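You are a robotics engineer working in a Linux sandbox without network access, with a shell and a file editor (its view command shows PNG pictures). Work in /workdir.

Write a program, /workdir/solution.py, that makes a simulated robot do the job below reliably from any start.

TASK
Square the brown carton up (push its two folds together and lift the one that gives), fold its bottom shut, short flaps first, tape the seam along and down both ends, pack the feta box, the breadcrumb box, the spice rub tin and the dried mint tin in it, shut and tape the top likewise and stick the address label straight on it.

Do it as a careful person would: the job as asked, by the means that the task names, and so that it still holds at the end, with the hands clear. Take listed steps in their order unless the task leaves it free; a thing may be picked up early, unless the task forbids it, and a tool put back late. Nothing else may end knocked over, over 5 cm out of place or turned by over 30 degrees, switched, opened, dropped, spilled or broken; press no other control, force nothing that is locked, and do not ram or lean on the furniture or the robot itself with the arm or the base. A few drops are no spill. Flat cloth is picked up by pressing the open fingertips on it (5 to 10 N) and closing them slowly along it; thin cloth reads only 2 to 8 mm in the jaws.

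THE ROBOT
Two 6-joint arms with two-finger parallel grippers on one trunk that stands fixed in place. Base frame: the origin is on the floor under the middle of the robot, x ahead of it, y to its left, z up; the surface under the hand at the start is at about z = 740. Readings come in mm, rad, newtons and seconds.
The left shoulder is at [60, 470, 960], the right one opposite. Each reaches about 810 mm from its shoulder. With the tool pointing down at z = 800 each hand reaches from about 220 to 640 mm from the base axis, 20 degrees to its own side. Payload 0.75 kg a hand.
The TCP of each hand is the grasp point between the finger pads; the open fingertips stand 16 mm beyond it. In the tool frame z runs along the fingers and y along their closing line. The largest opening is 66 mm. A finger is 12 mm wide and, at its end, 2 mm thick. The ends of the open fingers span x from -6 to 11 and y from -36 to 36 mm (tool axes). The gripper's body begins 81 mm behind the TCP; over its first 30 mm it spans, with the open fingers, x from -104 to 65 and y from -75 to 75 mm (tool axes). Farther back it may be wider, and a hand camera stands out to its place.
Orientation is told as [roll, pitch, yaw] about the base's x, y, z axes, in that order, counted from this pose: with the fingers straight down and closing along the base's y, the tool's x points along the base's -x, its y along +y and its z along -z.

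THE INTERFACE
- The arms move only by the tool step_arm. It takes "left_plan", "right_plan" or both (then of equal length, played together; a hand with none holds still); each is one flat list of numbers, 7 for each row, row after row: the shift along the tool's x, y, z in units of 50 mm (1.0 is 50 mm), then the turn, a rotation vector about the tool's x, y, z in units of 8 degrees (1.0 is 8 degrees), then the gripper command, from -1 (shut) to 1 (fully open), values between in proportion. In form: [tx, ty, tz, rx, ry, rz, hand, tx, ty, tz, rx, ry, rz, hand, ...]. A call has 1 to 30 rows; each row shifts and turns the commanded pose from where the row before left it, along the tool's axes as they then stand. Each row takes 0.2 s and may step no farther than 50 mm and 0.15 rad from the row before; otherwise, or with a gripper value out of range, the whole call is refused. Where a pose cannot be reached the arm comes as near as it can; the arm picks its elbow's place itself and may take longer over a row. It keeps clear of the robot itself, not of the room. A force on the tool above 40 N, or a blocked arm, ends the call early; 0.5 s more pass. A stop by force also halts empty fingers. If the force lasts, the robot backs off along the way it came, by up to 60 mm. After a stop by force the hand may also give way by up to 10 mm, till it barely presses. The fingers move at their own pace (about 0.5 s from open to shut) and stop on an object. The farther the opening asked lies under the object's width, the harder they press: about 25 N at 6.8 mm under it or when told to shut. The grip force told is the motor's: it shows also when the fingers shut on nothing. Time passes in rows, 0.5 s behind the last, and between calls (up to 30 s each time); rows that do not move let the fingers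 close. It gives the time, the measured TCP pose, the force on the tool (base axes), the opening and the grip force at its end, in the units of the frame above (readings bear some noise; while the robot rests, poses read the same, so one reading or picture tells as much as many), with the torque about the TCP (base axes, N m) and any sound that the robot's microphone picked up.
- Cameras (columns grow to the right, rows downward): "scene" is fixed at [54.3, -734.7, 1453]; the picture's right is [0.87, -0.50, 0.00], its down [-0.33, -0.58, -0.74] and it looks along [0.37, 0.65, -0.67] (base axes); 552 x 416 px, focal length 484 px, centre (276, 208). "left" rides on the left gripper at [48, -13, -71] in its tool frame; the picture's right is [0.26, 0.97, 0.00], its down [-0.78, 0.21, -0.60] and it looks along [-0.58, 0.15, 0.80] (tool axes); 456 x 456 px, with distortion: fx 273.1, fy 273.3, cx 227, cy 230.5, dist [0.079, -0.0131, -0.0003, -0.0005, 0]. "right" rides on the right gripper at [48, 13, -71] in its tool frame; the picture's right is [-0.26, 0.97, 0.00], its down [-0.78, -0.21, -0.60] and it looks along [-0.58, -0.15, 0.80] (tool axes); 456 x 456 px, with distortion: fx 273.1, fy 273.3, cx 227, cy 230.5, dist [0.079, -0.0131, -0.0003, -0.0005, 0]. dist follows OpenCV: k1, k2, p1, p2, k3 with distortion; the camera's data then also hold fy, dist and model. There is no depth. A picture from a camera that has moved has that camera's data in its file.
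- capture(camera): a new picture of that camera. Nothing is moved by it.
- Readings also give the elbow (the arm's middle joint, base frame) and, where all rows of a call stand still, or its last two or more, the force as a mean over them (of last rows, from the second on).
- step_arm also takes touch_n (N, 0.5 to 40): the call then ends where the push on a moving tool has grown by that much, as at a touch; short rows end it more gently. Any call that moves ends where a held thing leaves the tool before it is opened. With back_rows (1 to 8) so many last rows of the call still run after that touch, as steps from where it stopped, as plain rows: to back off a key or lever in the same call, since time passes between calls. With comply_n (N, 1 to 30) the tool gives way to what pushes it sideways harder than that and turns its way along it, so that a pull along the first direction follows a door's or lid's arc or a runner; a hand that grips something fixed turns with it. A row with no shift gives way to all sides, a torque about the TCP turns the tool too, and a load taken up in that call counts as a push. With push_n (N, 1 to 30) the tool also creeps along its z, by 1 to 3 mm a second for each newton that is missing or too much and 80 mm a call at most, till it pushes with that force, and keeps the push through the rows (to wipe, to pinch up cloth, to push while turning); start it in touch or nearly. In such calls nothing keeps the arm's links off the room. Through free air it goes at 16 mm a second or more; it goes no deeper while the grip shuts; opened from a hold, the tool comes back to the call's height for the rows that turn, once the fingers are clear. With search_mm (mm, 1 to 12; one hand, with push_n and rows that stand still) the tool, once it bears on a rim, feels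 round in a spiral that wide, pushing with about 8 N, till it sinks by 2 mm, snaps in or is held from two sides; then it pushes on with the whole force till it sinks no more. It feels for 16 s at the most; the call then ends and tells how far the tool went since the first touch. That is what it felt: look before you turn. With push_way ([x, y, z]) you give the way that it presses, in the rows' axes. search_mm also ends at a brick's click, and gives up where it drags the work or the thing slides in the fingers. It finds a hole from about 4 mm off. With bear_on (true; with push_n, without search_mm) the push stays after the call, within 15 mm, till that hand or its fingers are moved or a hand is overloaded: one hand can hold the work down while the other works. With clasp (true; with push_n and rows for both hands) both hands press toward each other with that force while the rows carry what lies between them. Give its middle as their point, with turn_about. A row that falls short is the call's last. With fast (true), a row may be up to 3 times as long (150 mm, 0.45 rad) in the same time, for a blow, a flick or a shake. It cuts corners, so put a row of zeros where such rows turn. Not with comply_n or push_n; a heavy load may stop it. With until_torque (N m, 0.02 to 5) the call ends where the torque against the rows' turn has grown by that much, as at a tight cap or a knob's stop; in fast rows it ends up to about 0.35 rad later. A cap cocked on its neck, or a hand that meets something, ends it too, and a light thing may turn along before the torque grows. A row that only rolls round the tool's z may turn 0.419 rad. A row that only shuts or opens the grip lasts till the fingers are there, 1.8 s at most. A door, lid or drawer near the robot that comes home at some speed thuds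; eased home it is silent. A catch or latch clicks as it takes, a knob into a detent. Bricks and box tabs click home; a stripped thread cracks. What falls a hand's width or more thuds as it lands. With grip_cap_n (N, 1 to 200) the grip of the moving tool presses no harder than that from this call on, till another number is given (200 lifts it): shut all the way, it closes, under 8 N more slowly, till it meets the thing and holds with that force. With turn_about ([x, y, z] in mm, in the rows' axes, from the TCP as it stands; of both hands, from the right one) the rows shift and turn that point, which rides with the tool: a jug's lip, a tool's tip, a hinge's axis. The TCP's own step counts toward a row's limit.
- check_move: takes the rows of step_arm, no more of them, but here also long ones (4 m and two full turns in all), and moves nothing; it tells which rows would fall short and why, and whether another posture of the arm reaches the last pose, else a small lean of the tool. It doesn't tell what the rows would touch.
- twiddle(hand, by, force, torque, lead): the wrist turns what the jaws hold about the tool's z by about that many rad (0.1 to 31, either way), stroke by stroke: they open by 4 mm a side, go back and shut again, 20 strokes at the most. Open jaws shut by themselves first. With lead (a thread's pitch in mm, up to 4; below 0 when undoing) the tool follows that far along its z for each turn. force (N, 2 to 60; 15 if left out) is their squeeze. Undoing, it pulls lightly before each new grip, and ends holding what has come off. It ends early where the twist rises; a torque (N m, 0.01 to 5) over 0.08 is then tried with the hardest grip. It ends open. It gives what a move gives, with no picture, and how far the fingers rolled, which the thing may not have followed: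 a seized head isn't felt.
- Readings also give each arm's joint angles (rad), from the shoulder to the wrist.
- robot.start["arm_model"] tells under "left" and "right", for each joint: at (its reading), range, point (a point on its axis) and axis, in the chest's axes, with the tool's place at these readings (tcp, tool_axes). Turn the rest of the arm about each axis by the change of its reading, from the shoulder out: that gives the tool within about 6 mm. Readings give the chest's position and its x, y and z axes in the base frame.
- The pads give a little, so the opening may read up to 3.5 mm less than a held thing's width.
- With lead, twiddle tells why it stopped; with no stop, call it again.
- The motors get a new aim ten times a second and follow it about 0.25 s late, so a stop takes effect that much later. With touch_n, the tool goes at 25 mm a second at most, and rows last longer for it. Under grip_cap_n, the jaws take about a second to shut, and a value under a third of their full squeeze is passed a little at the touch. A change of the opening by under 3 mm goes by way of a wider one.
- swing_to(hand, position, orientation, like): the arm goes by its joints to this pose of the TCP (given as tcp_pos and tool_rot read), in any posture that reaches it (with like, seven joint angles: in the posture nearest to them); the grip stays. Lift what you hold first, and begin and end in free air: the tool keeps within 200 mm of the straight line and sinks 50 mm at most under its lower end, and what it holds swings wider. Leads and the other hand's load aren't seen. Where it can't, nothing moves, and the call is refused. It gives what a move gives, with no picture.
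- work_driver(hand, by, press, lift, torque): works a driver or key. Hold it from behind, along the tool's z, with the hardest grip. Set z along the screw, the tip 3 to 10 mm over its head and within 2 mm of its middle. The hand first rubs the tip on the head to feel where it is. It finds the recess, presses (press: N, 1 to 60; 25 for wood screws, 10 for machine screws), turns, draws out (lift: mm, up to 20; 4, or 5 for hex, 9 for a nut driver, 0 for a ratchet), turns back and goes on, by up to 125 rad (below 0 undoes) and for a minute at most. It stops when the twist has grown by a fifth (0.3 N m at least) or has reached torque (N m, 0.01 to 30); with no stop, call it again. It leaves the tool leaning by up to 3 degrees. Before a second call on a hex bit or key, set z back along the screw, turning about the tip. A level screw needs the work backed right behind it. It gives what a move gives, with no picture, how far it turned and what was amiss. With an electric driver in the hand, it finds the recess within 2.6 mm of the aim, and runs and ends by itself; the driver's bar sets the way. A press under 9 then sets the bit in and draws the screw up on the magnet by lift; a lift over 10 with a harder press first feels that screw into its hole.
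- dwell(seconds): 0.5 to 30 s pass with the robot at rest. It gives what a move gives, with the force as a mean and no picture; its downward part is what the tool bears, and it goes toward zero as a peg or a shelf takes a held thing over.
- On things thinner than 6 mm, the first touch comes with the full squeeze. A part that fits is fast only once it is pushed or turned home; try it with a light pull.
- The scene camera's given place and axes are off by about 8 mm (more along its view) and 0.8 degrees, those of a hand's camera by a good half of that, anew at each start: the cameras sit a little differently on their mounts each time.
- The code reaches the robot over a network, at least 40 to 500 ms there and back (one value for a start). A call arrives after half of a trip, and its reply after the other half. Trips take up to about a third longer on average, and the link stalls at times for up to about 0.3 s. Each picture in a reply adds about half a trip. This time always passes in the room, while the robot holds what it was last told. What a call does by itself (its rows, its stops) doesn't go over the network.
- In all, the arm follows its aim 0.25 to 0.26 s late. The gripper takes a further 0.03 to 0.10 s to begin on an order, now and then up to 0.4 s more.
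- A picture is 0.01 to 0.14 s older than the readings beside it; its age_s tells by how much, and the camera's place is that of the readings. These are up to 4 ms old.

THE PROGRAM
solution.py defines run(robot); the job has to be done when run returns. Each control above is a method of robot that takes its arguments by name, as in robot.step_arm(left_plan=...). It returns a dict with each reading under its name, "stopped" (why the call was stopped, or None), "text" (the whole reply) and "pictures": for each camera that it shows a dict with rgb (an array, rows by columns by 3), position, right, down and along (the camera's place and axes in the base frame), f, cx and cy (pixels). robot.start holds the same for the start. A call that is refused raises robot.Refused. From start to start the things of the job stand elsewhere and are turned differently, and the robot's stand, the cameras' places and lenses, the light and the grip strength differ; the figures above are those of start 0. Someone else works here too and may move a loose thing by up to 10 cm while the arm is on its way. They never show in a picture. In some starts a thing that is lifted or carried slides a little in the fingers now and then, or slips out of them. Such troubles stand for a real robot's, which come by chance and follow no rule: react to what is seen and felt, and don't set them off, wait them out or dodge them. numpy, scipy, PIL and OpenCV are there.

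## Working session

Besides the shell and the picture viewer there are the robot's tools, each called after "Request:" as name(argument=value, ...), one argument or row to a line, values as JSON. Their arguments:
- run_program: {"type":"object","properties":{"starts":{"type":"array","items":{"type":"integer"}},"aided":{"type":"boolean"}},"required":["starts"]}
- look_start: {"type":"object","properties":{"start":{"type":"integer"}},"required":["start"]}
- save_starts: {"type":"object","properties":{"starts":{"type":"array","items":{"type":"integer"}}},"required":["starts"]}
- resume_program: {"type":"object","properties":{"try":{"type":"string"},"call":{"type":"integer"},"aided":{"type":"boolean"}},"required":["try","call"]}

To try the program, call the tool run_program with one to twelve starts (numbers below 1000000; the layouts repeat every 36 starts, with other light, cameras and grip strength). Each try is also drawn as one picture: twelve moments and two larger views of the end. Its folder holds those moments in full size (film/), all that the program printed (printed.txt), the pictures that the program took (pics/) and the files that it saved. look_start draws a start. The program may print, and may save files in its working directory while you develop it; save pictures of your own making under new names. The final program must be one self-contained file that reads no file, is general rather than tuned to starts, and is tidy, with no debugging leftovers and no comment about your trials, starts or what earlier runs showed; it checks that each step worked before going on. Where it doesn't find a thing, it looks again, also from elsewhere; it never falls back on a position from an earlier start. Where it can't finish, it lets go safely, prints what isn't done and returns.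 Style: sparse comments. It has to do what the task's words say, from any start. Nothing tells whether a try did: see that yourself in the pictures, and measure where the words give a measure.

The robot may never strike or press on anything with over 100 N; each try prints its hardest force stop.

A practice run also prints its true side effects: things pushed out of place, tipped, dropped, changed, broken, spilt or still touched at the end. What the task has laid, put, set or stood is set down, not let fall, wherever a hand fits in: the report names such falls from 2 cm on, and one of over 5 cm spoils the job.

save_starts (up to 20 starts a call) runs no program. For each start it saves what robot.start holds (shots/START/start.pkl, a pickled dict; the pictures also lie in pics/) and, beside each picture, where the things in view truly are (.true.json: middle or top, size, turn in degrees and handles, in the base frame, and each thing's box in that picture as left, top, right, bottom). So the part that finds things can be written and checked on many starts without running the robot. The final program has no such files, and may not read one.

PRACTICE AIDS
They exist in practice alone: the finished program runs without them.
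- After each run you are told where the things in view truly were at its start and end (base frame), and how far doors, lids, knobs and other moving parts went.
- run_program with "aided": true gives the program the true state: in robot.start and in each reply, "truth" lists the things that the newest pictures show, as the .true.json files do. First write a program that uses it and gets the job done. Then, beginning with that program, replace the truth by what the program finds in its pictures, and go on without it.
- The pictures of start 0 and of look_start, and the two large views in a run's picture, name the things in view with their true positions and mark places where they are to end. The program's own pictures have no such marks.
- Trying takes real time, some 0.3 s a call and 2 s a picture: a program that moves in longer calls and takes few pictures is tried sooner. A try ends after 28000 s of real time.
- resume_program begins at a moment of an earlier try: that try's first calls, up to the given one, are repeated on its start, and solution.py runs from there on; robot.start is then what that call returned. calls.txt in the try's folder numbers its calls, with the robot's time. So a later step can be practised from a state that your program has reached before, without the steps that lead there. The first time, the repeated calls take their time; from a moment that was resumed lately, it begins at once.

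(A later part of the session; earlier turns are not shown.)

Request:
run_program(
  starts=[270,273,277,281,284,287,290,295,298,301],
  aided=true,
)

```text
start 270: the program ran to its end; ended at 1568 s after 709 calls; force stops 0; side effects: none; picture: runs/081_start270/film.png
truly, at the start (base frame, mm): brown carton middle [405.0, -295.0, 742.0], turned -92.0 degrees; feta box middle [418.0, 178.0, 766.0], turned -87.0 degrees; brown carton inside top [361.0, -294.0, 823.0], turned -92.0 degrees; breadcrumb box middle [322.0, 174.0, 768.0], turned -87.0 degrees; spice rub tin middle [423.0, 68.0, 767.0], turned -177.0 degrees; dried mint tin middle [327.0, 64.0, 769.0], turned -177.0 degrees; address label middle [565.0, -17.0, 815.0], turned -67.0 degrees; goods board middle [372.0, 128.0, 744.0], turned -177.0 degrees; brown carton left bottom flap middle [319.0, -258.0, 748.0], turned to 0.0 degrees (shut 90.0, open 0.0); brown carton front bottom flap middle [314.0, -293.0, 742.0], turned to 0.0 degrees (shut 90.0, open 0.0); brown carton left wall middle [406.0, -260.0, 748.0], turned to 2.0 degrees (shut 90.0, open 0.0); brown carton back bottom flap middle [309.0, -453.0, 751.0], turned to 0.0 degrees (shut 90.0, open 0.0); brown carton back wall middle [400.0, -455.0, 751.0], turned to 178.0 degrees (shut 90.0, open 0.0); brown carton left top flap middle [494.0, -263.0, 748.0], turned to 0.0 degrees (shut 90.0, open 0.0); label feeder middle [589.0, -7.0, 777.0], turned -67.0 degrees; brown carton front top flap middle [497.0, -298.0, 742.0], turned to 0.0 degrees (shut 90.0, open 0.0)
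truly, at the end (base frame, mm): brown carton middle [459.0, -175.0, 792.0], turned -54.0 degrees; address label middle [424.0, -204.0, 846.0], turned -144.0 degrees; brown carton right top flap middle [438.0, -286.0, 839.0], turned to 90.0 degrees (shut 90.0, open 0.0); brown carton back top flap middle [362.0, -250.0, 843.0], turned to 90.0 degrees (shut 90.0, open 0.0); brown carton front top flap middle [426.0, -199.0, 843.0], turned to 90.3 degrees (shut 90.0, open 0.0); brown carton right wall middle [462.0, -319.0, 792.0], turned to 88.6 degrees (shut 90.0, open 0.0); brown carton back wall middle [329.0, -273.0, 792.0], turned to 91.4 degrees (shut 90.0, open 0.0); brown carton left top flap middle [350.0, -162.0, 839.0], turned to 90.0 degrees (shut 90.0, open 0.0); brown carton left wall middle [326.0, -129.0, 792.0], turned to 88.6 degrees (shut 90.0, open 0.0); red tape gun middle [418.0, -640.0, 769.0], turned -5.0 degrees; goods board middle [372.0, 128.0, 744.0], turned -177.0 degrees
truly, parts that move: brown carton left bottom flap turns from 90 (shut) to 0 (open) degrees: 0 at the start, 0 to 144.1 on the way, 89.7 at the end; brown carton front bottom flap turns from 90 (shut) to 0 (open) degrees: 0 at the start, 0 to 90.3 on the way, 90 at the end; brown carton left wall turns from 90 (shut) to 0 (open) degrees: 2 at the start, 2 to 135 on the way, 88.6 at the end; brown carton back bottom flap turns from 90 (shut) to 0 (open) degrees: 0 at the start, 0 to 90.4 on the way, 90 at the end; brown carton back wall turns from 90 (shut) to 0 (open) degrees: 178 at the start, 45 to 178 on the way, 91.4 at the end; brown carton left top flap turns from 90 (shut) to 0 (open) degrees: 0 at the start, 0 to 143.9 on the way, 90 at the end; brown carton front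 top flap turns from 90 (shut) to 0 (open) degrees: 0 at the start, -93 to 90.3 on the way, 90.3 at the end; brown carton right wall turns from 90 (shut) to 0 (open) degrees: 2 at the start, 2 to 135 on the way, 88.6 at the end
446 SOUND ['cross_edge'] snap, rip, rip
448 SOUND ['tear_off'] snap
Trouble: the tape does not run along the seam
490 SOUND ['cross_edge'] snap, rip
492 SOUND ['tear_off'] snap
Trouble: the tape does not run along the seam
538 SOUND ['start_tape'] rip, snap, rip
539 SOUND ['start_tape'] snap, rip
540 SOUND ['cross_edge'] snap, rip, rip
542 SOUND ['tear_off'] snap
Trouble: the tape does not run along the seam
584 SOUND ['cross_edge'] snap, rip, rip
586 SOUND ['tear_off'] snap
Trouble: the tape does not run along the seam
D9@706/1560s

start 273: the program ran to its end; ended at 1108 s after 554 calls; force stops 0; side effects: none; picture: runs/081_start273/film.png
truly, at the start (base frame, mm): brown carton middle [448.0, -135.0, 742.0], turned -72.0 degrees; feta box middle [310.0, 222.0, 766.0], turned 2.0 degrees; brown carton inside top [406.0, -149.0, 823.0], turned -72.0 degrees; breadcrumb box middle [313.0, 127.0, 768.0], turned 2.0 degrees; spice rub tin middle [419.0, 226.0, 767.0], turned -88.0 degrees; dried mint tin middle [422.0, 130.0, 769.0], turned -88.0 degrees; address label middle [594.0, 78.0, 815.0], turned -97.0 degrees; goods board middle [359.0, 176.0, 744.0], turned -88.0 degrees; brown carton left bottom flap middle [354.0, -129.0, 748.0], turned to 0.0 degrees (shut 90.0, open 0.0); brown carton front bottom flap middle [361.0, -164.0, 742.0], turned to 0.0 degrees (shut 90.0, open 0.0); brown carton left wall middle [437.0, -102.0, 748.0], turned to 2.0 degrees (shut 90.0, open 0.0); label feeder middle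 [620.0, 74.0, 777.0], turned -97.0 degrees; brown carton back bottom flap middle [411.0, -316.0, 751.0], turned to 0.0 degrees (shut 90.0, open 0.0); brown carton left top flap middle [520.0, -74.0, 748.0], turned to 0.0 degrees (shut 90.0, open 0.0); brown carton back wall middle [498.0, -287.0, 751.0], turned to 178.0 degrees (shut 90.0, open 0.0); brown carton front top flap middle [535.0, -106.0, 742.0], turned to 0.0 degrees (shut 90.0, open 0.0)
truly, at the end (base frame, mm): brown carton middle [450.0, -157.0, 792.0], turned -53.0 degrees; address label middle [354.0, -230.0, 845.0], turned -142.0 degrees; brown carton right top flap middle [431.0, -269.0, 839.0], turned to 90.0 degrees (shut 90.0, open 0.0); brown carton back top flap middle [354.0, -234.0, 843.0], turned to 90.3 degrees (shut 90.0, open 0.0); brown carton right wall middle [456.0, -301.0, 792.0], turned to 88.7 degrees (shut 90.0, open 0.0); brown carton front top flap middle [417.0, -181.0, 843.0], turned to 90.2 degrees (shut 90.0, open 0.0); brown carton back wall middle [322.0, -259.0, 792.0], turned to 91.3 degrees (shut 90.0, open 0.0); brown carton left top flap middle [340.0, -147.0, 839.0], turned to 90.0 degrees (shut 90.0, open 0.0); red tape gun middle [455.0, -562.0, 769.0], turned -9.0 degrees; goods board middle [359.0, 176.0, 744.0], turned -88.0 degrees; brown carton left wall middle [315.0, -115.0, 792.0], turned to 88.7 degrees (shut 90.0, open 0.0)
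truly, parts that move: brown carton left bottom flap turns from 90 (shut) to 0 (open) degrees: 0 at the start, 0 to 144.3 on the way, 89.8 at the end; brown carton front bottom flap turns from 90 (shut) to 0 (open) degrees: 0 at the start, 0 to 90.4 on the way, 90 at the end; brown carton left wall turns from 90 (shut) to 0 (open) degrees: 2 at the start, 2 to 135.1 on the way, 88.7 at the end; brown carton back bottom flap turns from 90 (shut) to 0 (open) degrees: 0 at the start, 0 to 90.4 on the way, 90 at the end; brown carton left top flap turns from 90 (shut) to 0 (open) degrees: 0 at the start, 0 to 144.1 on the way, 90 at the end; brown carton back wall turns from 90 (shut) to 0 (open) degrees: 178 at the start, 45 to 178 on the way, 91.3 at the end; brown carton front top flap turns from 90 (shut) to 0 (open) degrees: 0 at the start, -100.7 to 90.3 on the way, 90.2 at the end; brown carton back top flap turns from 90 (shut) to 0 (open) degrees: 0 at the start, -88 to 90.3 on the way, 90.3 at the end
D9@551/1101s

start 277: the program ran to its end; ended at 1077 s after 543 calls; force stops 0; side effects: none; picture: runs/081_start277/film.png
truly, at the start (base frame, mm): brown carton middle [460.0, -163.0, 742.0], turned -90.0 degrees; feta box middle [443.0, 239.0, 766.0], turned -92.0 degrees; brown carton inside top [415.0, -163.0, 823.0], turned -90.0 degrees; breadcrumb box middle [347.0, 243.0, 768.0], turned -92.0 degrees; spice rub tin middle [439.0, 129.0, 767.0], turned 178.0 degrees; dried mint tin middle [343.0, 133.0, 769.0], turned 178.0 degrees; address label middle [581.0, 60.0, 815.0], turned -90.0 degrees; brown carton left bottom flap middle [372.0, -128.0, 748.0], turned to 0.0 degrees (shut 90.0, open 0.0); brown carton front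 bottom flap middle [368.0, -163.0, 742.0], turned to 0.0 degrees (shut 90.0, open 0.0); brown carton left wall middle [459.0, -127.0, 748.0], turned to 2.0 degrees (shut 90.0, open 0.0); brown carton back bottom flap middle [369.0, -323.0, 751.0], turned to 0.0 degrees (shut 90.0, open 0.0); brown carton back wall middle [461.0, -322.0, 751.0], turned to 178.0 degrees (shut 90.0, open 0.0); brown carton right bottom flap middle [373.0, -358.0, 745.0], turned to -0.0 degrees (shut 90.0, open 0.0); brown carton left top flap middle [547.0, -127.0, 748.0], turned to 0.0 degrees (shut 90.0, open 0.0); brown carton front top flap middle [551.0, -162.0, 742.0], turned to 0.0 degrees (shut 90.0, open 0.0); brown carton right wall middle [461.0, -358.0, 745.0], turned to 2.0 degrees (shut 90.0, open 0.0)
truly, at the end (base frame, mm): brown carton middle [457.0, -166.0, 792.0], turned -51.0 degrees; address label middle [362.0, -243.0, 845.0], turned -140.0 degrees; brown carton right top flap middle [442.0, -278.0, 839.0], turned to 90.0 degrees (shut 90.0, open 0.0); brown carton back top flap middle [364.0, -246.0, 843.0], turned to 90.3 degrees (shut 90.0, open 0.0); brown carton front top flap middle [425.0, -191.0, 843.0], turned to 90.2 degrees (shut 90.0, open 0.0); brown carton back wall middle [332.0, -272.0, 792.0], turned to 91.3 degrees (shut 90.0, open 0.0); brown carton right wall middle [468.0, -309.0, 792.0], turned to 88.7 degrees (shut 90.0, open 0.0); brown carton left top flap middle [347.0, -159.0, 839.0], turned to 90.0 degrees (shut 90.0, open 0.0); red tape gun middle [449.0, -568.0, 769.0], turned -1.0 degrees; goods board middle [393.0, 193.0, 744.0], turned 178.0 degrees; brown carton left wall middle [320.0, -128.0, 792.0], turned to 88.7 degrees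 (shut 90.0, open 0.0)
truly, parts that move: brown carton left bottom flap turns from 90 (shut) to 0 (open) degrees: 0 at the start, 0 to 144.7 on the way, 89.8 at the end; brown carton front bottom flap turns from 90 (shut) to 0 (open) degrees: 0 at the start, 0 to 90.3 on the way, 90 at the end; brown carton left wall turns from 90 (shut) to 0 (open) degrees: 2 at the start, 2 to 135 on the way, 88.7 at the end; brown carton back bottom flap turns from 90 (shut) to 0 (open) degrees: 0 at the start, 0 to 90.3 on the way, 90 at the end; brown carton back wall turns from 90 (shut) to 0 (open) degrees: 178 at the start, 45 to 178 on the way, 91.3 at the end; brown carton right bottom flap turns from 90 (shut) to 0 (open) degrees: -0 at the start, -0 to 143.3 on the way, 89.8 at the end; brown carton left top flap turns from 90 (shut) to 0 (open) degrees: 0 at the start, 0 to 144 on the way, 90 at the end; brown carton front top flap turns from 90 (shut) to 0 (open) degrees: 0 at the start, -96.4 to 90.3 on the way, 90.2 at the end
D9@540/1069s

start 281: the program ran to its end; ended at 1167 s after 509 calls; force stops 0; side effects: none; picture: runs/081_start281/film.png
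truly, at the start (base frame, mm): brown carton middle [461.0, -258.0, 742.0], turned -78.0 degrees; feta box middle [360.0, 63.0, 766.0], turned -3.0 degrees; brown carton inside top [417.0, -267.0, 823.0], turned -78.0 degrees; breadcrumb box middle [354.0, -33.0, 768.0], turned -3.0 degrees; spice rub tin middle [470.0, 57.0, 767.0], turned -93.0 degrees; dried mint tin middle [464.0, -39.0, 769.0], turned -93.0 degrees; address label middle [591.0, -29.0, 815.0], turned -112.0 degrees; brown carton front bottom flap middle [372.0, -277.0, 742.0], turned to 0.0 degrees (shut 90.0, open 0.0); goods board middle [405.0, 12.0, 744.0], turned -93.0 degrees; brown carton back bottom flap middle [405.0, -433.0, 751.0], turned to 0.0 degrees (shut 90.0, open 0.0); brown carton left bottom flap middle [368.0, -242.0, 748.0], turned to 0.0 degrees (shut 90.0, open 0.0); brown carton back wall middle [495.0, -414.0, 751.0], turned to 178.0 degrees (shut 90.0, open 0.0); brown carton left wall middle [453.0, -223.0, 748.0], turned to 2.0 degrees (shut 90.0, open 0.0); brown carton front top flap middle [550.0, -238.0, 742.0], turned to 0.0 degrees (shut 90.0, open 0.0); brown carton left top flap middle [539.0, -205.0, 748.0], turned to 0.0 degrees (shut 90.0, open 0.0); brown carton back top flap middle [584.0, -394.0, 751.0], turned to 0.0 degrees (shut 90.0, open 0.0)
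truly, at the end (base frame, mm): brown carton middle [436.0, -214.0, 792.0], turned -50.0 degrees; address label middle [400.0, -243.0, 845.0], turned -139.0 degrees; brown carton right top flap middle [422.0, -327.0, 839.0], turned to 90.0 degrees (shut 90.0, open 0.0); brown carton back top flap middle [344.0, -295.0, 843.0], turned to 90.0 degrees (shut 90.0, open 0.0); brown carton front top flap middle [404.0, -240.0, 843.0], turned to 90.3 degrees (shut 90.0, open 0.0); brown carton back wall middle [312.0, -321.0, 792.0], turned to 91.5 degrees (shut 90.0, open 0.0); brown carton right wall middle [449.0, -357.0, 792.0], turned to 88.5 degrees (shut 90.0, open 0.0); brown carton left top flap middle [326.0, -208.0, 839.0], turned to 90.0 degrees (shut 90.0, open 0.0); brown carton left wall middle [299.0, -178.0, 792.0], turned to 88.5 degrees (shut 90.0, open 0.0); red tape gun middle [475.0, -612.0, 769.0], turned -6.0 degrees
truly, parts that move: brown carton front bottom flap turns from 90 (shut) to 0 (open) degrees: 0 at the start, -0.1 to 90.3 on the way, 90 at the end; brown carton back bottom flap turns from 90 (shut) to 0 (open) degrees: 0 at the start, -2.9 to 90.4 on the way, 90 at the end; brown carton left bottom flap turns from 90 (shut) to 0 (open) degrees: 0 at the start, 0 to 143.6 on the way, 89.7 at the end; brown carton back wall turns from 90 (shut) to 0 (open) degrees: 178 at the start, 45 to 178 on the way, 91.5 at the end; brown carton left wall turns from 90 (shut) to 0 (open) degrees: 2 at the start, 2 to 135 on the way, 88.5 at the end; brown carton front top flap turns from 90 (shut) to 0 (open) degrees: 0 at the start, -95.2 to 90.3 on the way, 90.3 at the end; brown carton left top flap turns from 90 (shut) to 0 (open) degrees: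 0 at the start, 0 to 143.6 on the way, 90 at the end; brown carton back top flap turns from 90 (shut) to 0 (open) degrees: 0 at the start, -87.9 to 90.3 on the way, 90 at the end
D9@506/1158s

start 284: the program ran to its end; ended at 1038 s after 519 calls; force stops 0; side effects: none; picture: runs/081_start284/film.png
truly, at the start (base frame, mm): brown carton middle [463.0, -81.0, 742.0], turned -86.0 degrees; feta box middle [308.0, 244.0, 766.0], turned 85.0 degrees; brown carton inside top [418.0, -85.0, 823.0], turned -86.0 degrees; breadcrumb box middle [404.0, 235.0, 768.0], turned 85.0 degrees; spice rub tin middle [318.0, 353.0, 767.0], turned -5.0 degrees; dried mint tin middle [413.0, 345.0, 769.0], turned -5.0 degrees; address label middle [577.0, 163.0, 815.0], turned -70.0 degrees; brown carton left bottom flap middle [373.0, -53.0, 748.0], turned to 0.0 degrees (shut 90.0, open 0.0); brown carton front bottom flap middle [372.0, -88.0, 742.0], turned to 0.0 degrees (shut 90.0, open 0.0); goods board middle [360.0, 287.0, 744.0], turned -5.0 degrees; brown carton left wall middle [460.0, -46.0, 748.0], turned to 2.0 degrees (shut 90.0, open 0.0); brown carton back bottom flap middle [384.0, -248.0, 751.0], turned to 0.0 degrees (shut 90.0, open 0.0); brown carton left top flap middle [547.0, -40.0, 748.0], turned to 0.0 degrees (shut 90.0, open 0.0); brown carton back wall middle [475.0, -241.0, 751.0], turned to 178.0 degrees (shut 90.0, open 0.0); brown carton front top flap middle [554.0, -74.0, 742.0], turned to 0.0 degrees (shut 90.0, open 0.0); label feeder middle [601.0, 172.0, 777.0], turned -70.0 degrees
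truly, at the end (base frame, mm): brown carton middle [465.0, -179.0, 792.0], turned -51.0 degrees; address label middle [378.0, -254.0, 845.0], turned -141.0 degrees; brown carton back top flap middle [372.0, -259.0, 843.0], turned to 90.3 degrees (shut 90.0, open 0.0); brown carton right top flap middle [450.0, -291.0, 839.0], turned to 90.0 degrees (shut 90.0, open 0.0); brown carton back wall middle [340.0, -284.0, 792.0], turned to 91.3 degrees (shut 90.0, open 0.0); brown carton front top flap middle [434.0, -204.0, 843.0], turned to 90.2 degrees (shut 90.0, open 0.0); brown carton right wall middle [476.0, -322.0, 792.0], turned to 88.7 degrees (shut 90.0, open 0.0); brown carton left top flap middle [356.0, -172.0, 839.0], turned to 90.0 degrees (shut 90.0, open 0.0); red tape gun middle [420.0, -488.0, 769.0], turned -20.0 degrees; goods board middle [360.0, 287.0, 744.0], turned -5.0 degrees; brown carton left wall middle [329.0, -141.0, 792.0], turned to 88.7 degrees (shut 90.0, open 0.0)
truly, parts that move: brown carton left bottom flap turns from 90 (shut) to 0 (open) degrees: 0 at the start, 0 to 143.6 on the way, 89.8 at the end; brown carton front bottom flap turns from 90 (shut) to 0 (open) degrees: 0 at the start, 0 to 90.3 on the way, 90 at the end; brown carton left wall turns from 90 (shut) to 0 (open) degrees: 2 at the start, 2 to 135 on the way, 88.7 at the end; brown carton back bottom flap turns from 90 (shut) to 0 (open) degrees: 0 at the start, 0 to 90.3 on the way, 90 at the end; brown carton left top flap turns from 90 (shut) to 0 (open) degrees: 0 at the start, 0 to 143.8 on the way, 90 at the end; brown carton back wall turns from 90 (shut) to 0 (open) degrees: 178 at the start, 45 to 178 on the way, 91.3 at the end; brown carton front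 top flap turns from 90 (shut) to 0 (open) degrees: 0 at the start, -96.4 to 90.3 on the way, 90.2 at the end; brown carton back top flap turns from 90 (shut) to 0 (open) degrees: 0 at the start, -91 to 90.3 on the way, 90.3 at the end
D9@516/1031s

start 287: the program ran to its end; ended at 596 s after 272 calls; force stops 0; side effects: none; picture: runs/081_start287/film.png
truly, at the start (base frame, mm): brown carton middle [418.0, -191.0, 742.0], turned -91.0 degrees; feta box middle [420.0, 38.0, 766.0], turned -177.0 degrees; brown carton inside top [374.0, -191.0, 823.0], turned -91.0 degrees; breadcrumb box middle [415.0, 133.0, 768.0], turned -177.0 degrees; spice rub tin middle [310.0, 32.0, 767.0], turned 93.0 degrees; dried mint tin middle [305.0, 128.0, 769.0], turned 93.0 degrees; address label middle [539.0, 48.0, 815.0], turned -83.0 degrees; brown carton back wall middle [416.0, -351.0, 751.0], turned to 178.0 degrees (shut 90.0, open 0.0); brown carton back top flap middle [507.0, -353.0, 751.0], turned to 0.0 degrees (shut 90.0, open 0.0); brown carton right wall middle [415.0, -387.0, 745.0], turned to 2.0 degrees (shut 90.0, open 0.0); brown carton back bottom flap middle [324.0, -350.0, 751.0], turned to 0.0 degrees (shut 90.0, open 0.0); brown carton left wall middle [419.0, -156.0, 748.0], turned to 2.0 degrees (shut 90.0, open 0.0); brown carton front top flap middle [510.0, -193.0, 742.0], turned to 0.0 degrees (shut 90.0, open 0.0); brown carton left top flap middle [506.0, -157.0, 748.0], turned to 0.0 degrees (shut 90.0, open 0.0); brown carton front bottom flap middle [327.0, -190.0, 742.0], turned to 0.0 degrees (shut 90.0, open 0.0); brown carton left bottom flap middle [331.0, -155.0, 748.0], turned to 0.0 degrees (shut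 90.0, open 0.0)
truly, at the end (base frame, mm): brown carton middle [459.0, -167.0, 792.0], turned -52.0 degrees; brown carton inside top [395.0, -217.0, 748.0], turned -52.0 degrees; breadcrumb box middle [415.0, 133.0, 768.0], turned -177.0 degrees; spice rub tin middle [310.0, 32.0, 767.0], turned 93.0 degrees; dried mint tin middle [305.0, 128.0, 769.0], turned 93.0 degrees; address label middle [539.0, 48.0, 815.0], turned -83.0 degrees; brown carton back top flap middle [332.0, -269.0, 884.0], turned to 0.8 degrees (shut 90.0, open 0.0); brown carton right top flap middle [467.0, -309.0, 880.0], turned to 1.4 degrees (shut 90.0, open 0.0); brown carton front top flap middle [459.0, -167.0, 884.0], turned to 0.1 degrees (shut 90.0, open 0.0); brown carton back wall middle [332.0, -270.0, 792.0], turned to 91.2 degrees (shut 90.0, open 0.0); brown carton right wall middle [467.0, -310.0, 792.0], turned to 88.8 degrees (shut 90.0, open 0.0); brown carton left top flap middle [324.0, -127.0, 880.0], turned to 1.4 degrees (shut 90.0, open 0.0); brown carton right bottom flap middle [442.0, -279.0, 746.0], turned to 89.9 degrees (shut 90.0, open 0.0); brown carton back bottom flap middle [364.0, -245.0, 742.0], turned to 90.0 degrees (shut 90.0, open 0.0); brown carton left wall middle [324.0, -126.0, 792.0], turned to 88.8 degrees (shut 90.0, open 0.0); brown carton front bottom flap middle [427.0, -192.0, 742.0], turned to 90.1 degrees (shut 90.0, open 0.0)
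truly, parts that move: brown carton back wall turns from 90 (shut) to 0 (open) degrees: 178 at the start, 45 to 178 on the way, 91.2 at the end; brown carton back top flap turns from 90 (shut) to 0 (open) degrees: 0 at the start, 0 to 2.1 on the way, 0.8 at the end; brown carton right wall turns from 90 (shut) to 0 (open) degrees: 2 at the start, 2 to 135.1 on the way, 88.8 at the end; brown carton back bottom flap turns from 90 (shut) to 0 (open) degrees: 0 at the start, 0 to 90.4 on the way, 90 at the end; brown carton left wall turns from 90 (shut) to 0 (open) degrees: 2 at the start, 2 to 135.1 on the way, 88.8 at the end; brown carton front top flap turns from 90 (shut) to 0 (open) degrees: 0 at the start, -0.6 to 0.9 on the way, 0.1 at the end; brown carton left top flap turns from 90 (shut) to 0 (open) degrees: 0 at the start, 0 to 8.8 on the way, 1.4 at the end; brown carton front bottom flap turns from 90 (shut) to 0 (open) degrees: 0 at the start, 0 to 90.4 on the way, 90.1 at the end
269 FAILED the carton is not turned over ['turn', 'turn_over']

start 290: the program ran to its end; ended at 1093 s after 564 calls; force stops 0; side effects: none; picture: runs/081_start290/film.png
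truly, at the start (base frame, mm): brown carton middle [451.0, -222.0, 742.0], turned -92.0 degrees; feta box middle [296.0, 18.0, 766.0], turned 81.0 degrees; brown carton inside top [406.0, -221.0, 823.0], turned -92.0 degrees; breadcrumb box middle [390.0, 2.0, 768.0], turned 81.0 degrees; spice rub tin middle [314.0, 126.0, 767.0], turned -9.0 degrees; dried mint tin middle [409.0, 110.0, 769.0], turned -9.0 degrees; address label middle [581.0, -40.0, 815.0], turned -90.0 degrees; goods board middle [351.0, 57.0, 744.0], turned -9.0 degrees; brown carton left wall middle [452.0, -187.0, 748.0], turned to 2.0 degrees (shut 90.0, open 0.0); brown carton back wall middle [445.0, -382.0, 751.0], turned to 178.0 degrees (shut 90.0, open 0.0); brown carton front top flap middle [542.0, -226.0, 742.0], turned to 0.0 degrees (shut 90.0, open 0.0); brown carton front bottom flap middle [360.0, -219.0, 742.0], turned to 0.0 degrees (shut 90.0, open 0.0); brown carton left top flap middle [539.0, -190.0, 748.0], turned to 0.0 degrees (shut 90.0, open 0.0); brown carton left bottom flap middle [365.0, -184.0, 748.0], turned to 0.0 degrees (shut 90.0, open 0.0); brown carton back top flap middle [536.0, -385.0, 751.0], turned to 0.0 degrees (shut 90.0, open 0.0); brown carton back bottom flap middle [354.0, -379.0, 751.0], turned to 0.0 degrees (shut 90.0, open 0.0)
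truly, at the end (base frame, mm): brown carton middle [458.0, -171.0, 792.0], turned -54.0 degrees; address label middle [419.0, -199.0, 845.0], turned -147.0 degrees; brown carton right top flap middle [438.0, -283.0, 839.0], turned to 90.0 degrees (shut 90.0, open 0.0); brown carton back top flap middle [361.0, -247.0, 843.0], turned to 90.0 degrees (shut 90.0, open 0.0); brown carton front top flap middle [425.0, -195.0, 843.0], turned to 90.3 degrees (shut 90.0, open 0.0); brown carton right wall middle [462.0, -315.0, 792.0], turned to 88.7 degrees (shut 90.0, open 0.0); brown carton back wall middle [328.0, -271.0, 792.0], turned to 91.3 degrees (shut 90.0, open 0.0); brown carton left top flap middle [349.0, -159.0, 839.0], turned to 90.0 degrees (shut 90.0, open 0.0); brown carton left wall middle [324.0, -127.0, 792.0], turned to 88.7 degrees (shut 90.0, open 0.0); red tape gun middle [443.0, -671.0, 769.0], turned -1.0 degrees
truly, parts that move: brown carton left wall turns from 90 (shut) to 0 (open) degrees: 2 at the start, 2 to 135.1 on the way, 88.7 at the end; brown carton back wall turns from 90 (shut) to 0 (open) degrees: 178 at the start, 45 to 178 on the way, 91.3 at the end; brown carton front top flap turns from 90 (shut) to 0 (open) degrees: 0 at the start, -97.9 to 90.3 on the way, 90.3 at the end; brown carton front bottom flap turns from 90 (shut) to 0 (open) degrees: 0 at the start, 0 to 90.3 on the way, 90 at the end; brown carton left top flap turns from 90 (shut) to 0 (open) degrees: 0 at the start, 0 to 144.2 on the way, 90 at the end; brown carton left bottom flap turns from 90 (shut) to 0 (open) degrees: 0 at the start, 0 to 144.7 on the way, 89.7 at the end; brown carton back top flap turns from 90 (shut) to 0 (open) degrees: 0 at the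 start, -86.4 to 90.3 on the way, 90 at the end; brown carton back bottom flap turns from 90 (shut) to 0 (open) degrees: 0 at the start, -1.5 to 90.3 on the way, 90 at the end
Trouble: the breadcrumb box does not show where it was
D9@561/1087s

start 295: the program ran to its end; ended at 1105 s after 541 calls; force stops 0; side effects: none; picture: runs/081_start295/film.png
truly, at the start (base frame, mm): brown carton middle [422.0, -60.0, 742.0], turned -90.0 degrees; feta box middle [425.0, 255.0, 766.0], turned 177.0 degrees; brown carton inside top [377.0, -60.0, 823.0], turned -90.0 degrees; breadcrumb box middle [431.0, 351.0, 768.0], turned 177.0 degrees; spice rub tin middle [315.0, 261.0, 767.0], turned 87.0 degrees; dried mint tin middle [321.0, 357.0, 769.0], turned 87.0 degrees; address label middle [581.0, 160.0, 815.0], turned -90.0 degrees; goods board middle [380.0, 306.0, 744.0], turned 87.0 degrees; brown carton left bottom flap middle [335.0, -25.0, 748.0], turned to 0.0 degrees (shut 90.0, open 0.0); brown carton front bottom flap middle [331.0, -60.0, 742.0], turned to 0.0 degrees (shut 90.0, open 0.0); brown carton left wall middle [422.0, -25.0, 748.0], turned to 2.0 degrees (shut 90.0, open 0.0); brown carton back bottom flap middle [331.0, -220.0, 751.0], turned to 0.0 degrees (shut 90.0, open 0.0); label feeder middle [607.0, 160.0, 777.0], turned -90.0 degrees; brown carton back wall middle [422.0, -220.0, 751.0], turned to 178.0 degrees (shut 90.0, open 0.0); brown carton right bottom flap middle [335.0, -255.0, 745.0], turned to -0.0 degrees (shut 90.0, open 0.0); brown carton left top flap middle [509.0, -25.0, 748.0], turned to 0.0 degrees (shut 90.0, open 0.0)
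truly, at the end (base frame, mm): brown carton middle [457.0, -166.0, 792.0], turned -52.0 degrees; address label middle [365.0, -240.0, 845.0], turned -141.0 degrees; brown carton right top flap middle [440.0, -278.0, 839.0], turned to 90.0 degrees (shut 90.0, open 0.0); brown carton back top flap middle [363.0, -245.0, 843.0], turned to 90.3 degrees (shut 90.0, open 0.0); brown carton front top flap middle [425.0, -191.0, 843.0], turned to 90.2 degrees (shut 90.0, open 0.0); brown carton back wall middle [331.0, -270.0, 792.0], turned to 91.4 degrees (shut 90.0, open 0.0); brown carton right wall middle [466.0, -310.0, 792.0], turned to 88.6 degrees (shut 90.0, open 0.0); brown carton left top flap middle [347.0, -158.0, 839.0], turned to 90.0 degrees (shut 90.0, open 0.0); red tape gun middle [442.0, -465.0, 769.0], turned 5.0 degrees; goods board middle [380.0, 306.0, 744.0], turned 87.0 degrees; brown carton left wall middle [321.0, -126.0, 792.0], turned to 88.6 degrees (shut 90.0, open 0.0)
truly, parts that move: brown carton left bottom flap turns from 90 (shut) to 0 (open) degrees: 0 at the start, 0 to 143.9 on the way, 89.8 at the end; brown carton front bottom flap turns from 90 (shut) to 0 (open) degrees: 0 at the start, 0 to 90.3 on the way, 90 at the end; brown carton left wall turns from 90 (shut) to 0 (open) degrees: 2 at the start, 2 to 135 on the way, 88.6 at the end; brown carton back bottom flap turns from 90 (shut) to 0 (open) degrees: 0 at the start, 0 to 90.3 on the way, 90 at the end; brown carton back wall turns from 90 (shut) to 0 (open) degrees: 178 at the start, 45 to 178 on the way, 91.4 at the end; brown carton right bottom flap turns from 90 (shut) to 0 (open) degrees: -0 at the start, -0 to 144.2 on the way, 89.8 at the end; brown carton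 left top flap turns from 90 (shut) to 0 (open) degrees: 0 at the start, 0 to 144 on the way, 90 at the end; brown carton right wall turns from 90 (shut) to 0 (open) degrees: 2 at the start, 2 to 135 on the way, 88.6 at the end
D9@538/1098s

start 298: the program ran to its end; ended at 1130 s after 570 calls; force stops 0; side effects: none; picture: runs/081_start298/film.png
truly, at the start (base frame, mm): brown carton middle [420.0, -121.0, 742.0], turned -71.0 degrees; feta box middle [411.0, 109.0, 766.0], turned -178.0 degrees; brown carton inside top [377.0, -136.0, 823.0], turned -71.0 degrees; breadcrumb box middle [407.0, 205.0, 768.0], turned -178.0 degrees; spice rub tin middle [301.0, 105.0, 767.0], turned 92.0 degrees; dried mint tin middle [297.0, 201.0, 769.0], turned 92.0 degrees; address label middle [572.0, 143.0, 815.0], turned -95.0 degrees; goods board middle [361.0, 156.0, 744.0], turned 92.0 degrees; brown carton left wall middle [408.0, -88.0, 748.0], turned to 2.0 degrees (shut 90.0, open 0.0); brown carton left bottom flap middle [325.0, -117.0, 748.0], turned to 0.0 degrees (shut 90.0, open 0.0); brown carton left top flap middle [491.0, -59.0, 748.0], turned to 0.0 degrees (shut 90.0, open 0.0); label feeder middle [597.0, 141.0, 777.0], turned -95.0 degrees; brown carton front bottom flap middle [333.0, -151.0, 742.0], turned to 0.0 degrees (shut 90.0, open 0.0); brown carton front top flap middle [506.0, -91.0, 742.0], turned to 0.0 degrees (shut 90.0, open 0.0); brown carton back bottom flap middle [386.0, -302.0, 751.0], turned to 0.0 degrees (shut 90.0, open 0.0); brown carton back wall middle [472.0, -272.0, 751.0], turned to 178.0 degrees (shut 90.0, open 0.0)
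truly, at the end (base frame, mm): brown carton middle [448.0, -166.0, 792.0], turned -53.0 degrees; address label middle [353.0, -241.0, 845.0], turned -143.0 degrees; brown carton right top flap middle [428.0, -278.0, 839.0], turned to 89.9 degrees (shut 90.0, open 0.0); brown carton back top flap middle [352.0, -243.0, 843.0], turned to 90.2 degrees (shut 90.0, open 0.0); brown carton front top flap middle [416.0, -191.0, 843.0], turned to 90.2 degrees (shut 90.0, open 0.0); brown carton right wall middle [453.0, -311.0, 792.0], turned to 88.7 degrees (shut 90.0, open 0.0); brown carton back wall middle [319.0, -267.0, 792.0], turned to 91.3 degrees (shut 90.0, open 0.0); brown carton left top flap middle [339.0, -155.0, 839.0], turned to 89.9 degrees (shut 90.0, open 0.0); red tape gun middle [475.0, -486.0, 769.0], turned 15.0 degrees; brown carton left wall middle [314.0, -123.0, 792.0], turned to 88.7 degrees (shut 90.0, open 0.0); goods board middle [361.0, 156.0, 744.0], turned 92.0 degrees
truly, parts that move: brown carton left wall turns from 90 (shut) to 0 (open) degrees: 2 at the start, 2 to 135.1 on the way, 88.7 at the end; brown carton left bottom flap turns from 90 (shut) to 0 (open) degrees: 0 at the start, 0 to 143.6 on the way, 89.8 at the end; brown carton left top flap turns from 90 (shut) to 0 (open) degrees: 0 at the start, 0 to 143.7 on the way, 89.9 at the end; brown carton front bottom flap turns from 90 (shut) to 0 (open) degrees: 0 at the start, 0 to 90.3 on the way, 90 at the end; brown carton front top flap turns from 90 (shut) to 0 (open) degrees: 0 at the start, -95.2 to 90.3 on the way, 90.2 at the end; brown carton back bottom flap turns from 90 (shut) to 0 (open) degrees: 0 at the start, 0 to 90.3 on the way, 90 at the end; brown carton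 back wall turns from 90 (shut) to 0 (open) degrees: 178 at the start, 45 to 178 on the way, 91.3 at the end; brown carton back top flap turns from 90 (shut) to 0 (open) degrees: 0 at the start, -86.9 to 90.3 on the way, 90.2 at the end
Trouble: the roller of the tape gun is not in sight
D9@567/1123s

start 301: the program ran to its end; ended at 1171 s after 545 calls; force stops 0; side effects: none; picture: runs/081_start301/film.png
truly, at the start (base frame, mm): brown carton middle [477.0, -154.0, 742.0], turned -74.0 degrees; feta box middle [385.0, 123.0, 766.0], turned 95.0 degrees; brown carton inside top [434.0, -166.0, 823.0], turned -74.0 degrees; breadcrumb box middle [481.0, 131.0, 768.0], turned 95.0 degrees; spice rub tin middle [376.0, 233.0, 767.0], turned 5.0 degrees; dried mint tin middle [472.0, 240.0, 769.0], turned 5.0 degrees; address label middle [637.0, 98.0, 815.0], turned -91.0 degrees; brown carton left bottom flap middle [383.0, -144.0, 748.0], turned to 0.0 degrees (shut 90.0, open 0.0); brown carton front bottom flap middle [389.0, -179.0, 742.0], turned to 0.0 degrees (shut 90.0, open 0.0); goods board middle [429.0, 175.0, 744.0], turned 5.0 degrees; brown carton left wall middle [467.0, -120.0, 748.0], turned to 2.0 degrees (shut 90.0, open 0.0); brown carton back bottom flap middle [434.0, -333.0, 751.0], turned to 0.0 degrees (shut 90.0, open 0.0); brown carton left top flap middle [551.0, -96.0, 748.0], turned to 0.0 degrees (shut 90.0, open 0.0); brown carton right bottom flap middle [447.0, -365.0, 745.0], turned to -0.0 degrees (shut 90.0, open 0.0); brown carton back wall middle [522.0, -307.0, 751.0], turned to 178.0 degrees (shut 90.0, open 0.0); brown carton front top flap middle [565.0, -128.0, 742.0], turned to 0.0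 degrees (shut 90.0, open 0.0)
truly, at the end (base frame, mm): brown carton middle [461.0, -172.0, 792.0], turned -52.0 degrees; address label middle [369.0, -246.0, 845.0], turned -139.0 degrees; brown carton right top flap middle [444.0, -284.0, 839.0], turned to 90.0 degrees (shut 90.0, open 0.0); brown carton back top flap middle [367.0, -251.0, 843.0], turned to 90.3 degrees (shut 90.0, open 0.0); brown carton front top flap middle [429.0, -197.0, 843.0], turned to 90.2 degrees (shut 90.0, open 0.0); brown carton back wall middle [335.0, -276.0, 792.0], turned to 91.4 degrees (shut 90.0, open 0.0); brown carton right wall middle [470.0, -316.0, 792.0], turned to 88.6 degrees (shut 90.0, open 0.0); brown carton left top flap middle [352.0, -163.0, 839.0], turned to 90.0 degrees (shut 90.0, open 0.0); red tape gun middle [462.0, -567.0, 769.0], turned 2.0 degrees; brown carton left wall middle [326.0, -132.0, 792.0], turned to 88.6 degrees (shut 90.0, open 0.0); goods board middle [429.0, 175.0, 744.0], turned 5.0 degrees
truly, parts that move: brown carton left bottom flap turns from 90 (shut) to 0 (open) degrees: 0 at the start, 0 to 144.6 on the way, 89.8 at the end; brown carton front bottom flap turns from 90 (shut) to 0 (open) degrees: 0 at the start, 0 to 90.3 on the way, 90 at the end; brown carton left wall turns from 90 (shut) to 0 (open) degrees: 2 at the start, 2 to 135 on the way, 88.6 at the end; brown carton back bottom flap turns from 90 (shut) to 0 (open) degrees: 0 at the start, 0 to 90.3 on the way, 90 at the end; brown carton left top flap turns from 90 (shut) to 0 (open) degrees: 0 at the start, 0 to 144.1 on the way, 90 at the end; brown carton right bottom flap turns from 90 (shut) to 0 (open) degrees: -0 at the start, -0 to 144 on the way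, 89.8 at the end; brown carton back wall turns from 90 (shut) to 0 (open) degrees: 178 at the start, 45 to 178 on the way, 91.4 at the end; brown carton front top flap turns from 90 (shut) to 0 (open) degrees: 0 at the start, -94.5 to 90.3 on the way, 90.2 at the end
D9@542/1163s
```

```bash
cd /workdir; ls runs | tail -15; grep "see\|MISS" runs/081_start287/notes.txt | tail -30; cat runs/081_start287/printed.txt | tail -30
```

```text
076_start266
077_start260
078_start260
079_start260
080_start260
081_start270
081_start273
081_start277
081_start281
081_start284
081_start287
081_start290
081_start295
081_start298
081_start301
32 see feta box 15 0.84 [417.  41.   3.] mv=93 err=-3,3,0.4
32 see breadcrumb box 15 0.90 [411. 138.   4.] mv=16 err=-4,4,0.8
32 see spice rub tin 15 0.82 [306.  34.   0.] mv=134 err=-4,2,0.0
32 see dried mint tin 15 0.84 [301. 131.   0.] mv=99 err=-4,3,0.0
32 see address label 15 0.83 [535.  53.   8.] mv=68 err=-4,5,0.5
32 see tape gun 15 0.93 [ 426. -643.   -3.] mv=111 err=3,1,1.1
32 see carton 15 0.23 [ 418. -270.  -90.] mv=30 err=1,0,0.8 0.0 2
35 see tape gun 1 0.96 [ 425. -643.   -3.] mv=2 err=2,1,1.0
40 see tape gun 1 0.90 [ 424. -642.   -3.] mv=1 err=1,2,1.2
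51 see tape gun 1 0.94 [ 430. -731.   -4.] mv=2 err=4,2,1.7
61 see carton 2 0.21 [ 415. -309.  -85.] mv=6 err=6,1,1.8 0 2
92 see carton 3 0.23 [ 403. -348.  -72.] mv=0 err=2,1,0.5 91 92
109 see carton 2 0.37 [ 390. -217.  -51.] mv=2 err=-3,4,-0.1 [0.0, -3.0] [0.0, 0.0] 0 0 0 0
142 see carton 2 0.30 [ 391. -216.  -50.] mv=1 err=-3,5,0.3 [90.0, 90.0] [0.0, 0.0] 0 0 86 86
157 see carton 2 0.30 [ 396. -220.  -47.] mv=1 err=1,3,0.6 [90.0, 90.0] [51.0, 51.0] 52 52 88 88
163 see tape gun 1 0.95 [ 429. -732.   -5.] mv=3 err=3,1,0.9
168 see tape gun 1 0.86 [ 429. -731.   -4.] mv=2 err=3,2,1.5
208 see tape gun 1 0.96 [ 432. -730.   -5.] mv=2 err=4,2,1.4
213 see carton 2 0.32 [ 393. -218.  -47.] mv=0 err=-1,5,0.9 [90.0, 90.0] [90.0, 90.0] 90 90 90 90
235 see carton 2 0.36 [ 396. -215.  -51.] mv=0 err=-0,3,1.3 [90.0, 90.0] [90.0, 90.0] 90 90 90 90
252 see carton 2 0.36 [ 396. -213.  -50.] mv=0 err=-0,4,1.0 [90.0, 90.0] [90.0, 90.0] 90 90 90 90
269 see carton 2 0.33 [ 397. -215.  -51.] mv=0 err=1,3,1.0 [90.0, 90.0] [90.0, 90.0] 90 90 90 90
269 FAILED the carton is not turned over ['turn', 'turn_over']
```

```bash
cd /workdir; cat src/carry.py
```

```text
CLASP = {'bottom': -70, 'top': -23}


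def clasp_and_turn(rig, path, lift, squeeze, across, skew=0.0):
    """Carries the carton by its end walls along (middle of the hold, turn, roll, left hand's dip, right hand's tilt)."""
    left, right = rig.left, rig.right

    def left_stop(frame, option, gap=0.0, force=squeeze):
        middle, turn, roll, dip, _ = frame
        e = heading(turn)
        R = rot(EZ, option[1]) @ rot(np.cross(EZ, e), dip * option[2]) @ rot(e, roll + option[0]) @ lean(90, e)
        return at(middle - e * (118.5 + gap + 5 * abs(R[:, 0] @ e)) - rot(e, roll) @ EZ * skew, R, SHUT, e * force, MID)

    def right_stop(frame, option, gap=0.0, force=squeeze):
        middle, turn, roll, _, tilt = frame
        e = heading(turn)
        R = rot(e, roll + across) @ lean(90 - tilt, -e, option)
        return at(middle + e * (118.5 + gap + 5 * abs(R[:, 0] @ e)), R, grip_for(62), -e * force, MID)

    def above(frame, by):
        return (frame[0] + EZ * by, *frame[1:])

    keys = [path[0], above(path[0], lift[0]), *path[1:-1], above(path[-1], lift[1]), above(path[-1], 10)]
    frames = [tuple(x + (y - x) * t for x, y in zip(a, b)) for a, b in zip(keys, keys[1:])
              for t in np.linspace(0, 1, 2 + int(max(abs(b[1] - a[1]), abs(b[2] - a[2])) / 9))[1:]]
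    picks = {}
    lefts = [(r, yaw, k) for yaw in (0, -15, -25, 15, -35) for k in (1, 0.6) for r in (0, 90, 180, -90, -120, -150, 150, 60)]
    for arm, stop, options in ((left, left_stop, lefts), (right, right_stop, (0, 180))):
        ways = {o: [stop(above(path[0], 50), o, 30, 0), stop(path[0], o, 15, 0), *[stop(f, o) for f in frames],
                    stop(path[-1], o, 25, 0)] for o in options}
        picks[arm], q = rig.choose(arm, ways, ('carton', 'arm'))
        rig.travel(arm, q, ways[picks[arm]][0].grip)

    def pair(frame, gap=0.0, force=squeeze):
        return left_stop(frame, picks[left], gap, force), right_stop(frame, picks[right], gap, force)

    rig.both([pair(path[0], 15, 0)], 20)
    rig.settle(left, right, tolerance=2.5)
    rig.both([pair(path[0], 0, 2), pair(path[0])], 5)
    rig.both([pair(f) for f in frames], 15)
    with contextlib.suppress(Stopped):
        rig.both([pair(path[-1], 0, squeeze * 0.7), pair(above(path[-1], -2), 0, 4)], 4)
    rig.both([pair(path[-1], 14, 0)], 4)
    rig.both([pair(above(path[-1], 30), 35, 0)])


def work_place(rig):
    places = [(394 - 0.3 * k, -215 - k, -52 + k / 20) for k in range(0, 71, 10)]
    return max(places, key=lambda pose: min(14, room_for(rig, Carton(pose, 'top', 90, 90))))


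def stand_up(rig, sleeve):
    """Sets the squared carton on its top flaps, bottom up."""
    for _ in range(3):
        box = Carton(work_place(rig), 'bottom')
        start, end = sleeve.at(-79, 0, 113.5), box.at(0, 30, -46.5)
        middle = (start + end) / 2 * [1, 1, 0] + EZ * (TABLE + 205)
        with recovering(rig):
            path = [(start, sleeve.turn, 0, 24, 10), (middle, (sleeve.turn + box.turn) / 2, -50, 0, 15), (end, box.turn, -90, 10, 26)]
            clasp_and_turn(rig, path, (70, 30), 12, 90, 6)
        if inspect(rig, box, sleeve)[0] is box:
            return box
        if sleeve.angle < SQUARE:
            square_up(rig, sleeve)
    raise Failed('the carton does not stand up')


def centre_up(rig, box):
    """Puts the carton back where the hands can work on it, if it has been shifted."""
    for dip, tilt in ((20, 26), (32, 38), (8, 14), (40, 50), (20, 26)):
        if math.dist(box.pose[:2], box.home[:2]) < 32 and abs(box.turn - box.home[2]) < 12:
            return
        path = [(Carton(pose, box.side).at(0, 0, CLASP[box.side]), pose[2], 0, dip, tilt) for pose in (box.pose, box.home)]
        with recovering(rig):
            clasp_and_turn(rig, path, (10, 10), 15, 0)
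            box.place(box.home)
        inspect(rig, box)


def turn_over(rig, box):
    for _ in range(3):
        goal = Carton(work_place(rig), 'top')
        start, end = box.at(0, 0, CLASP['bottom']), goal.at(0, 0, CLASP['top'])
        middle = (start + end) / 2 * [1, 1, 0] + EZ * (TABLE + 210)
        with recovering(rig):
            clasp_and_turn(rig, [(start, box.turn, 0, 20, 26), (middle, -70, 90, 0, 0), (end, goal.turn, 180, 20, -26)], (70, 90), 15, 0)
        if inspect(rig, goal, box)[0] is goal:
            return goal
    raise Failed('the carton is not turned over')
```

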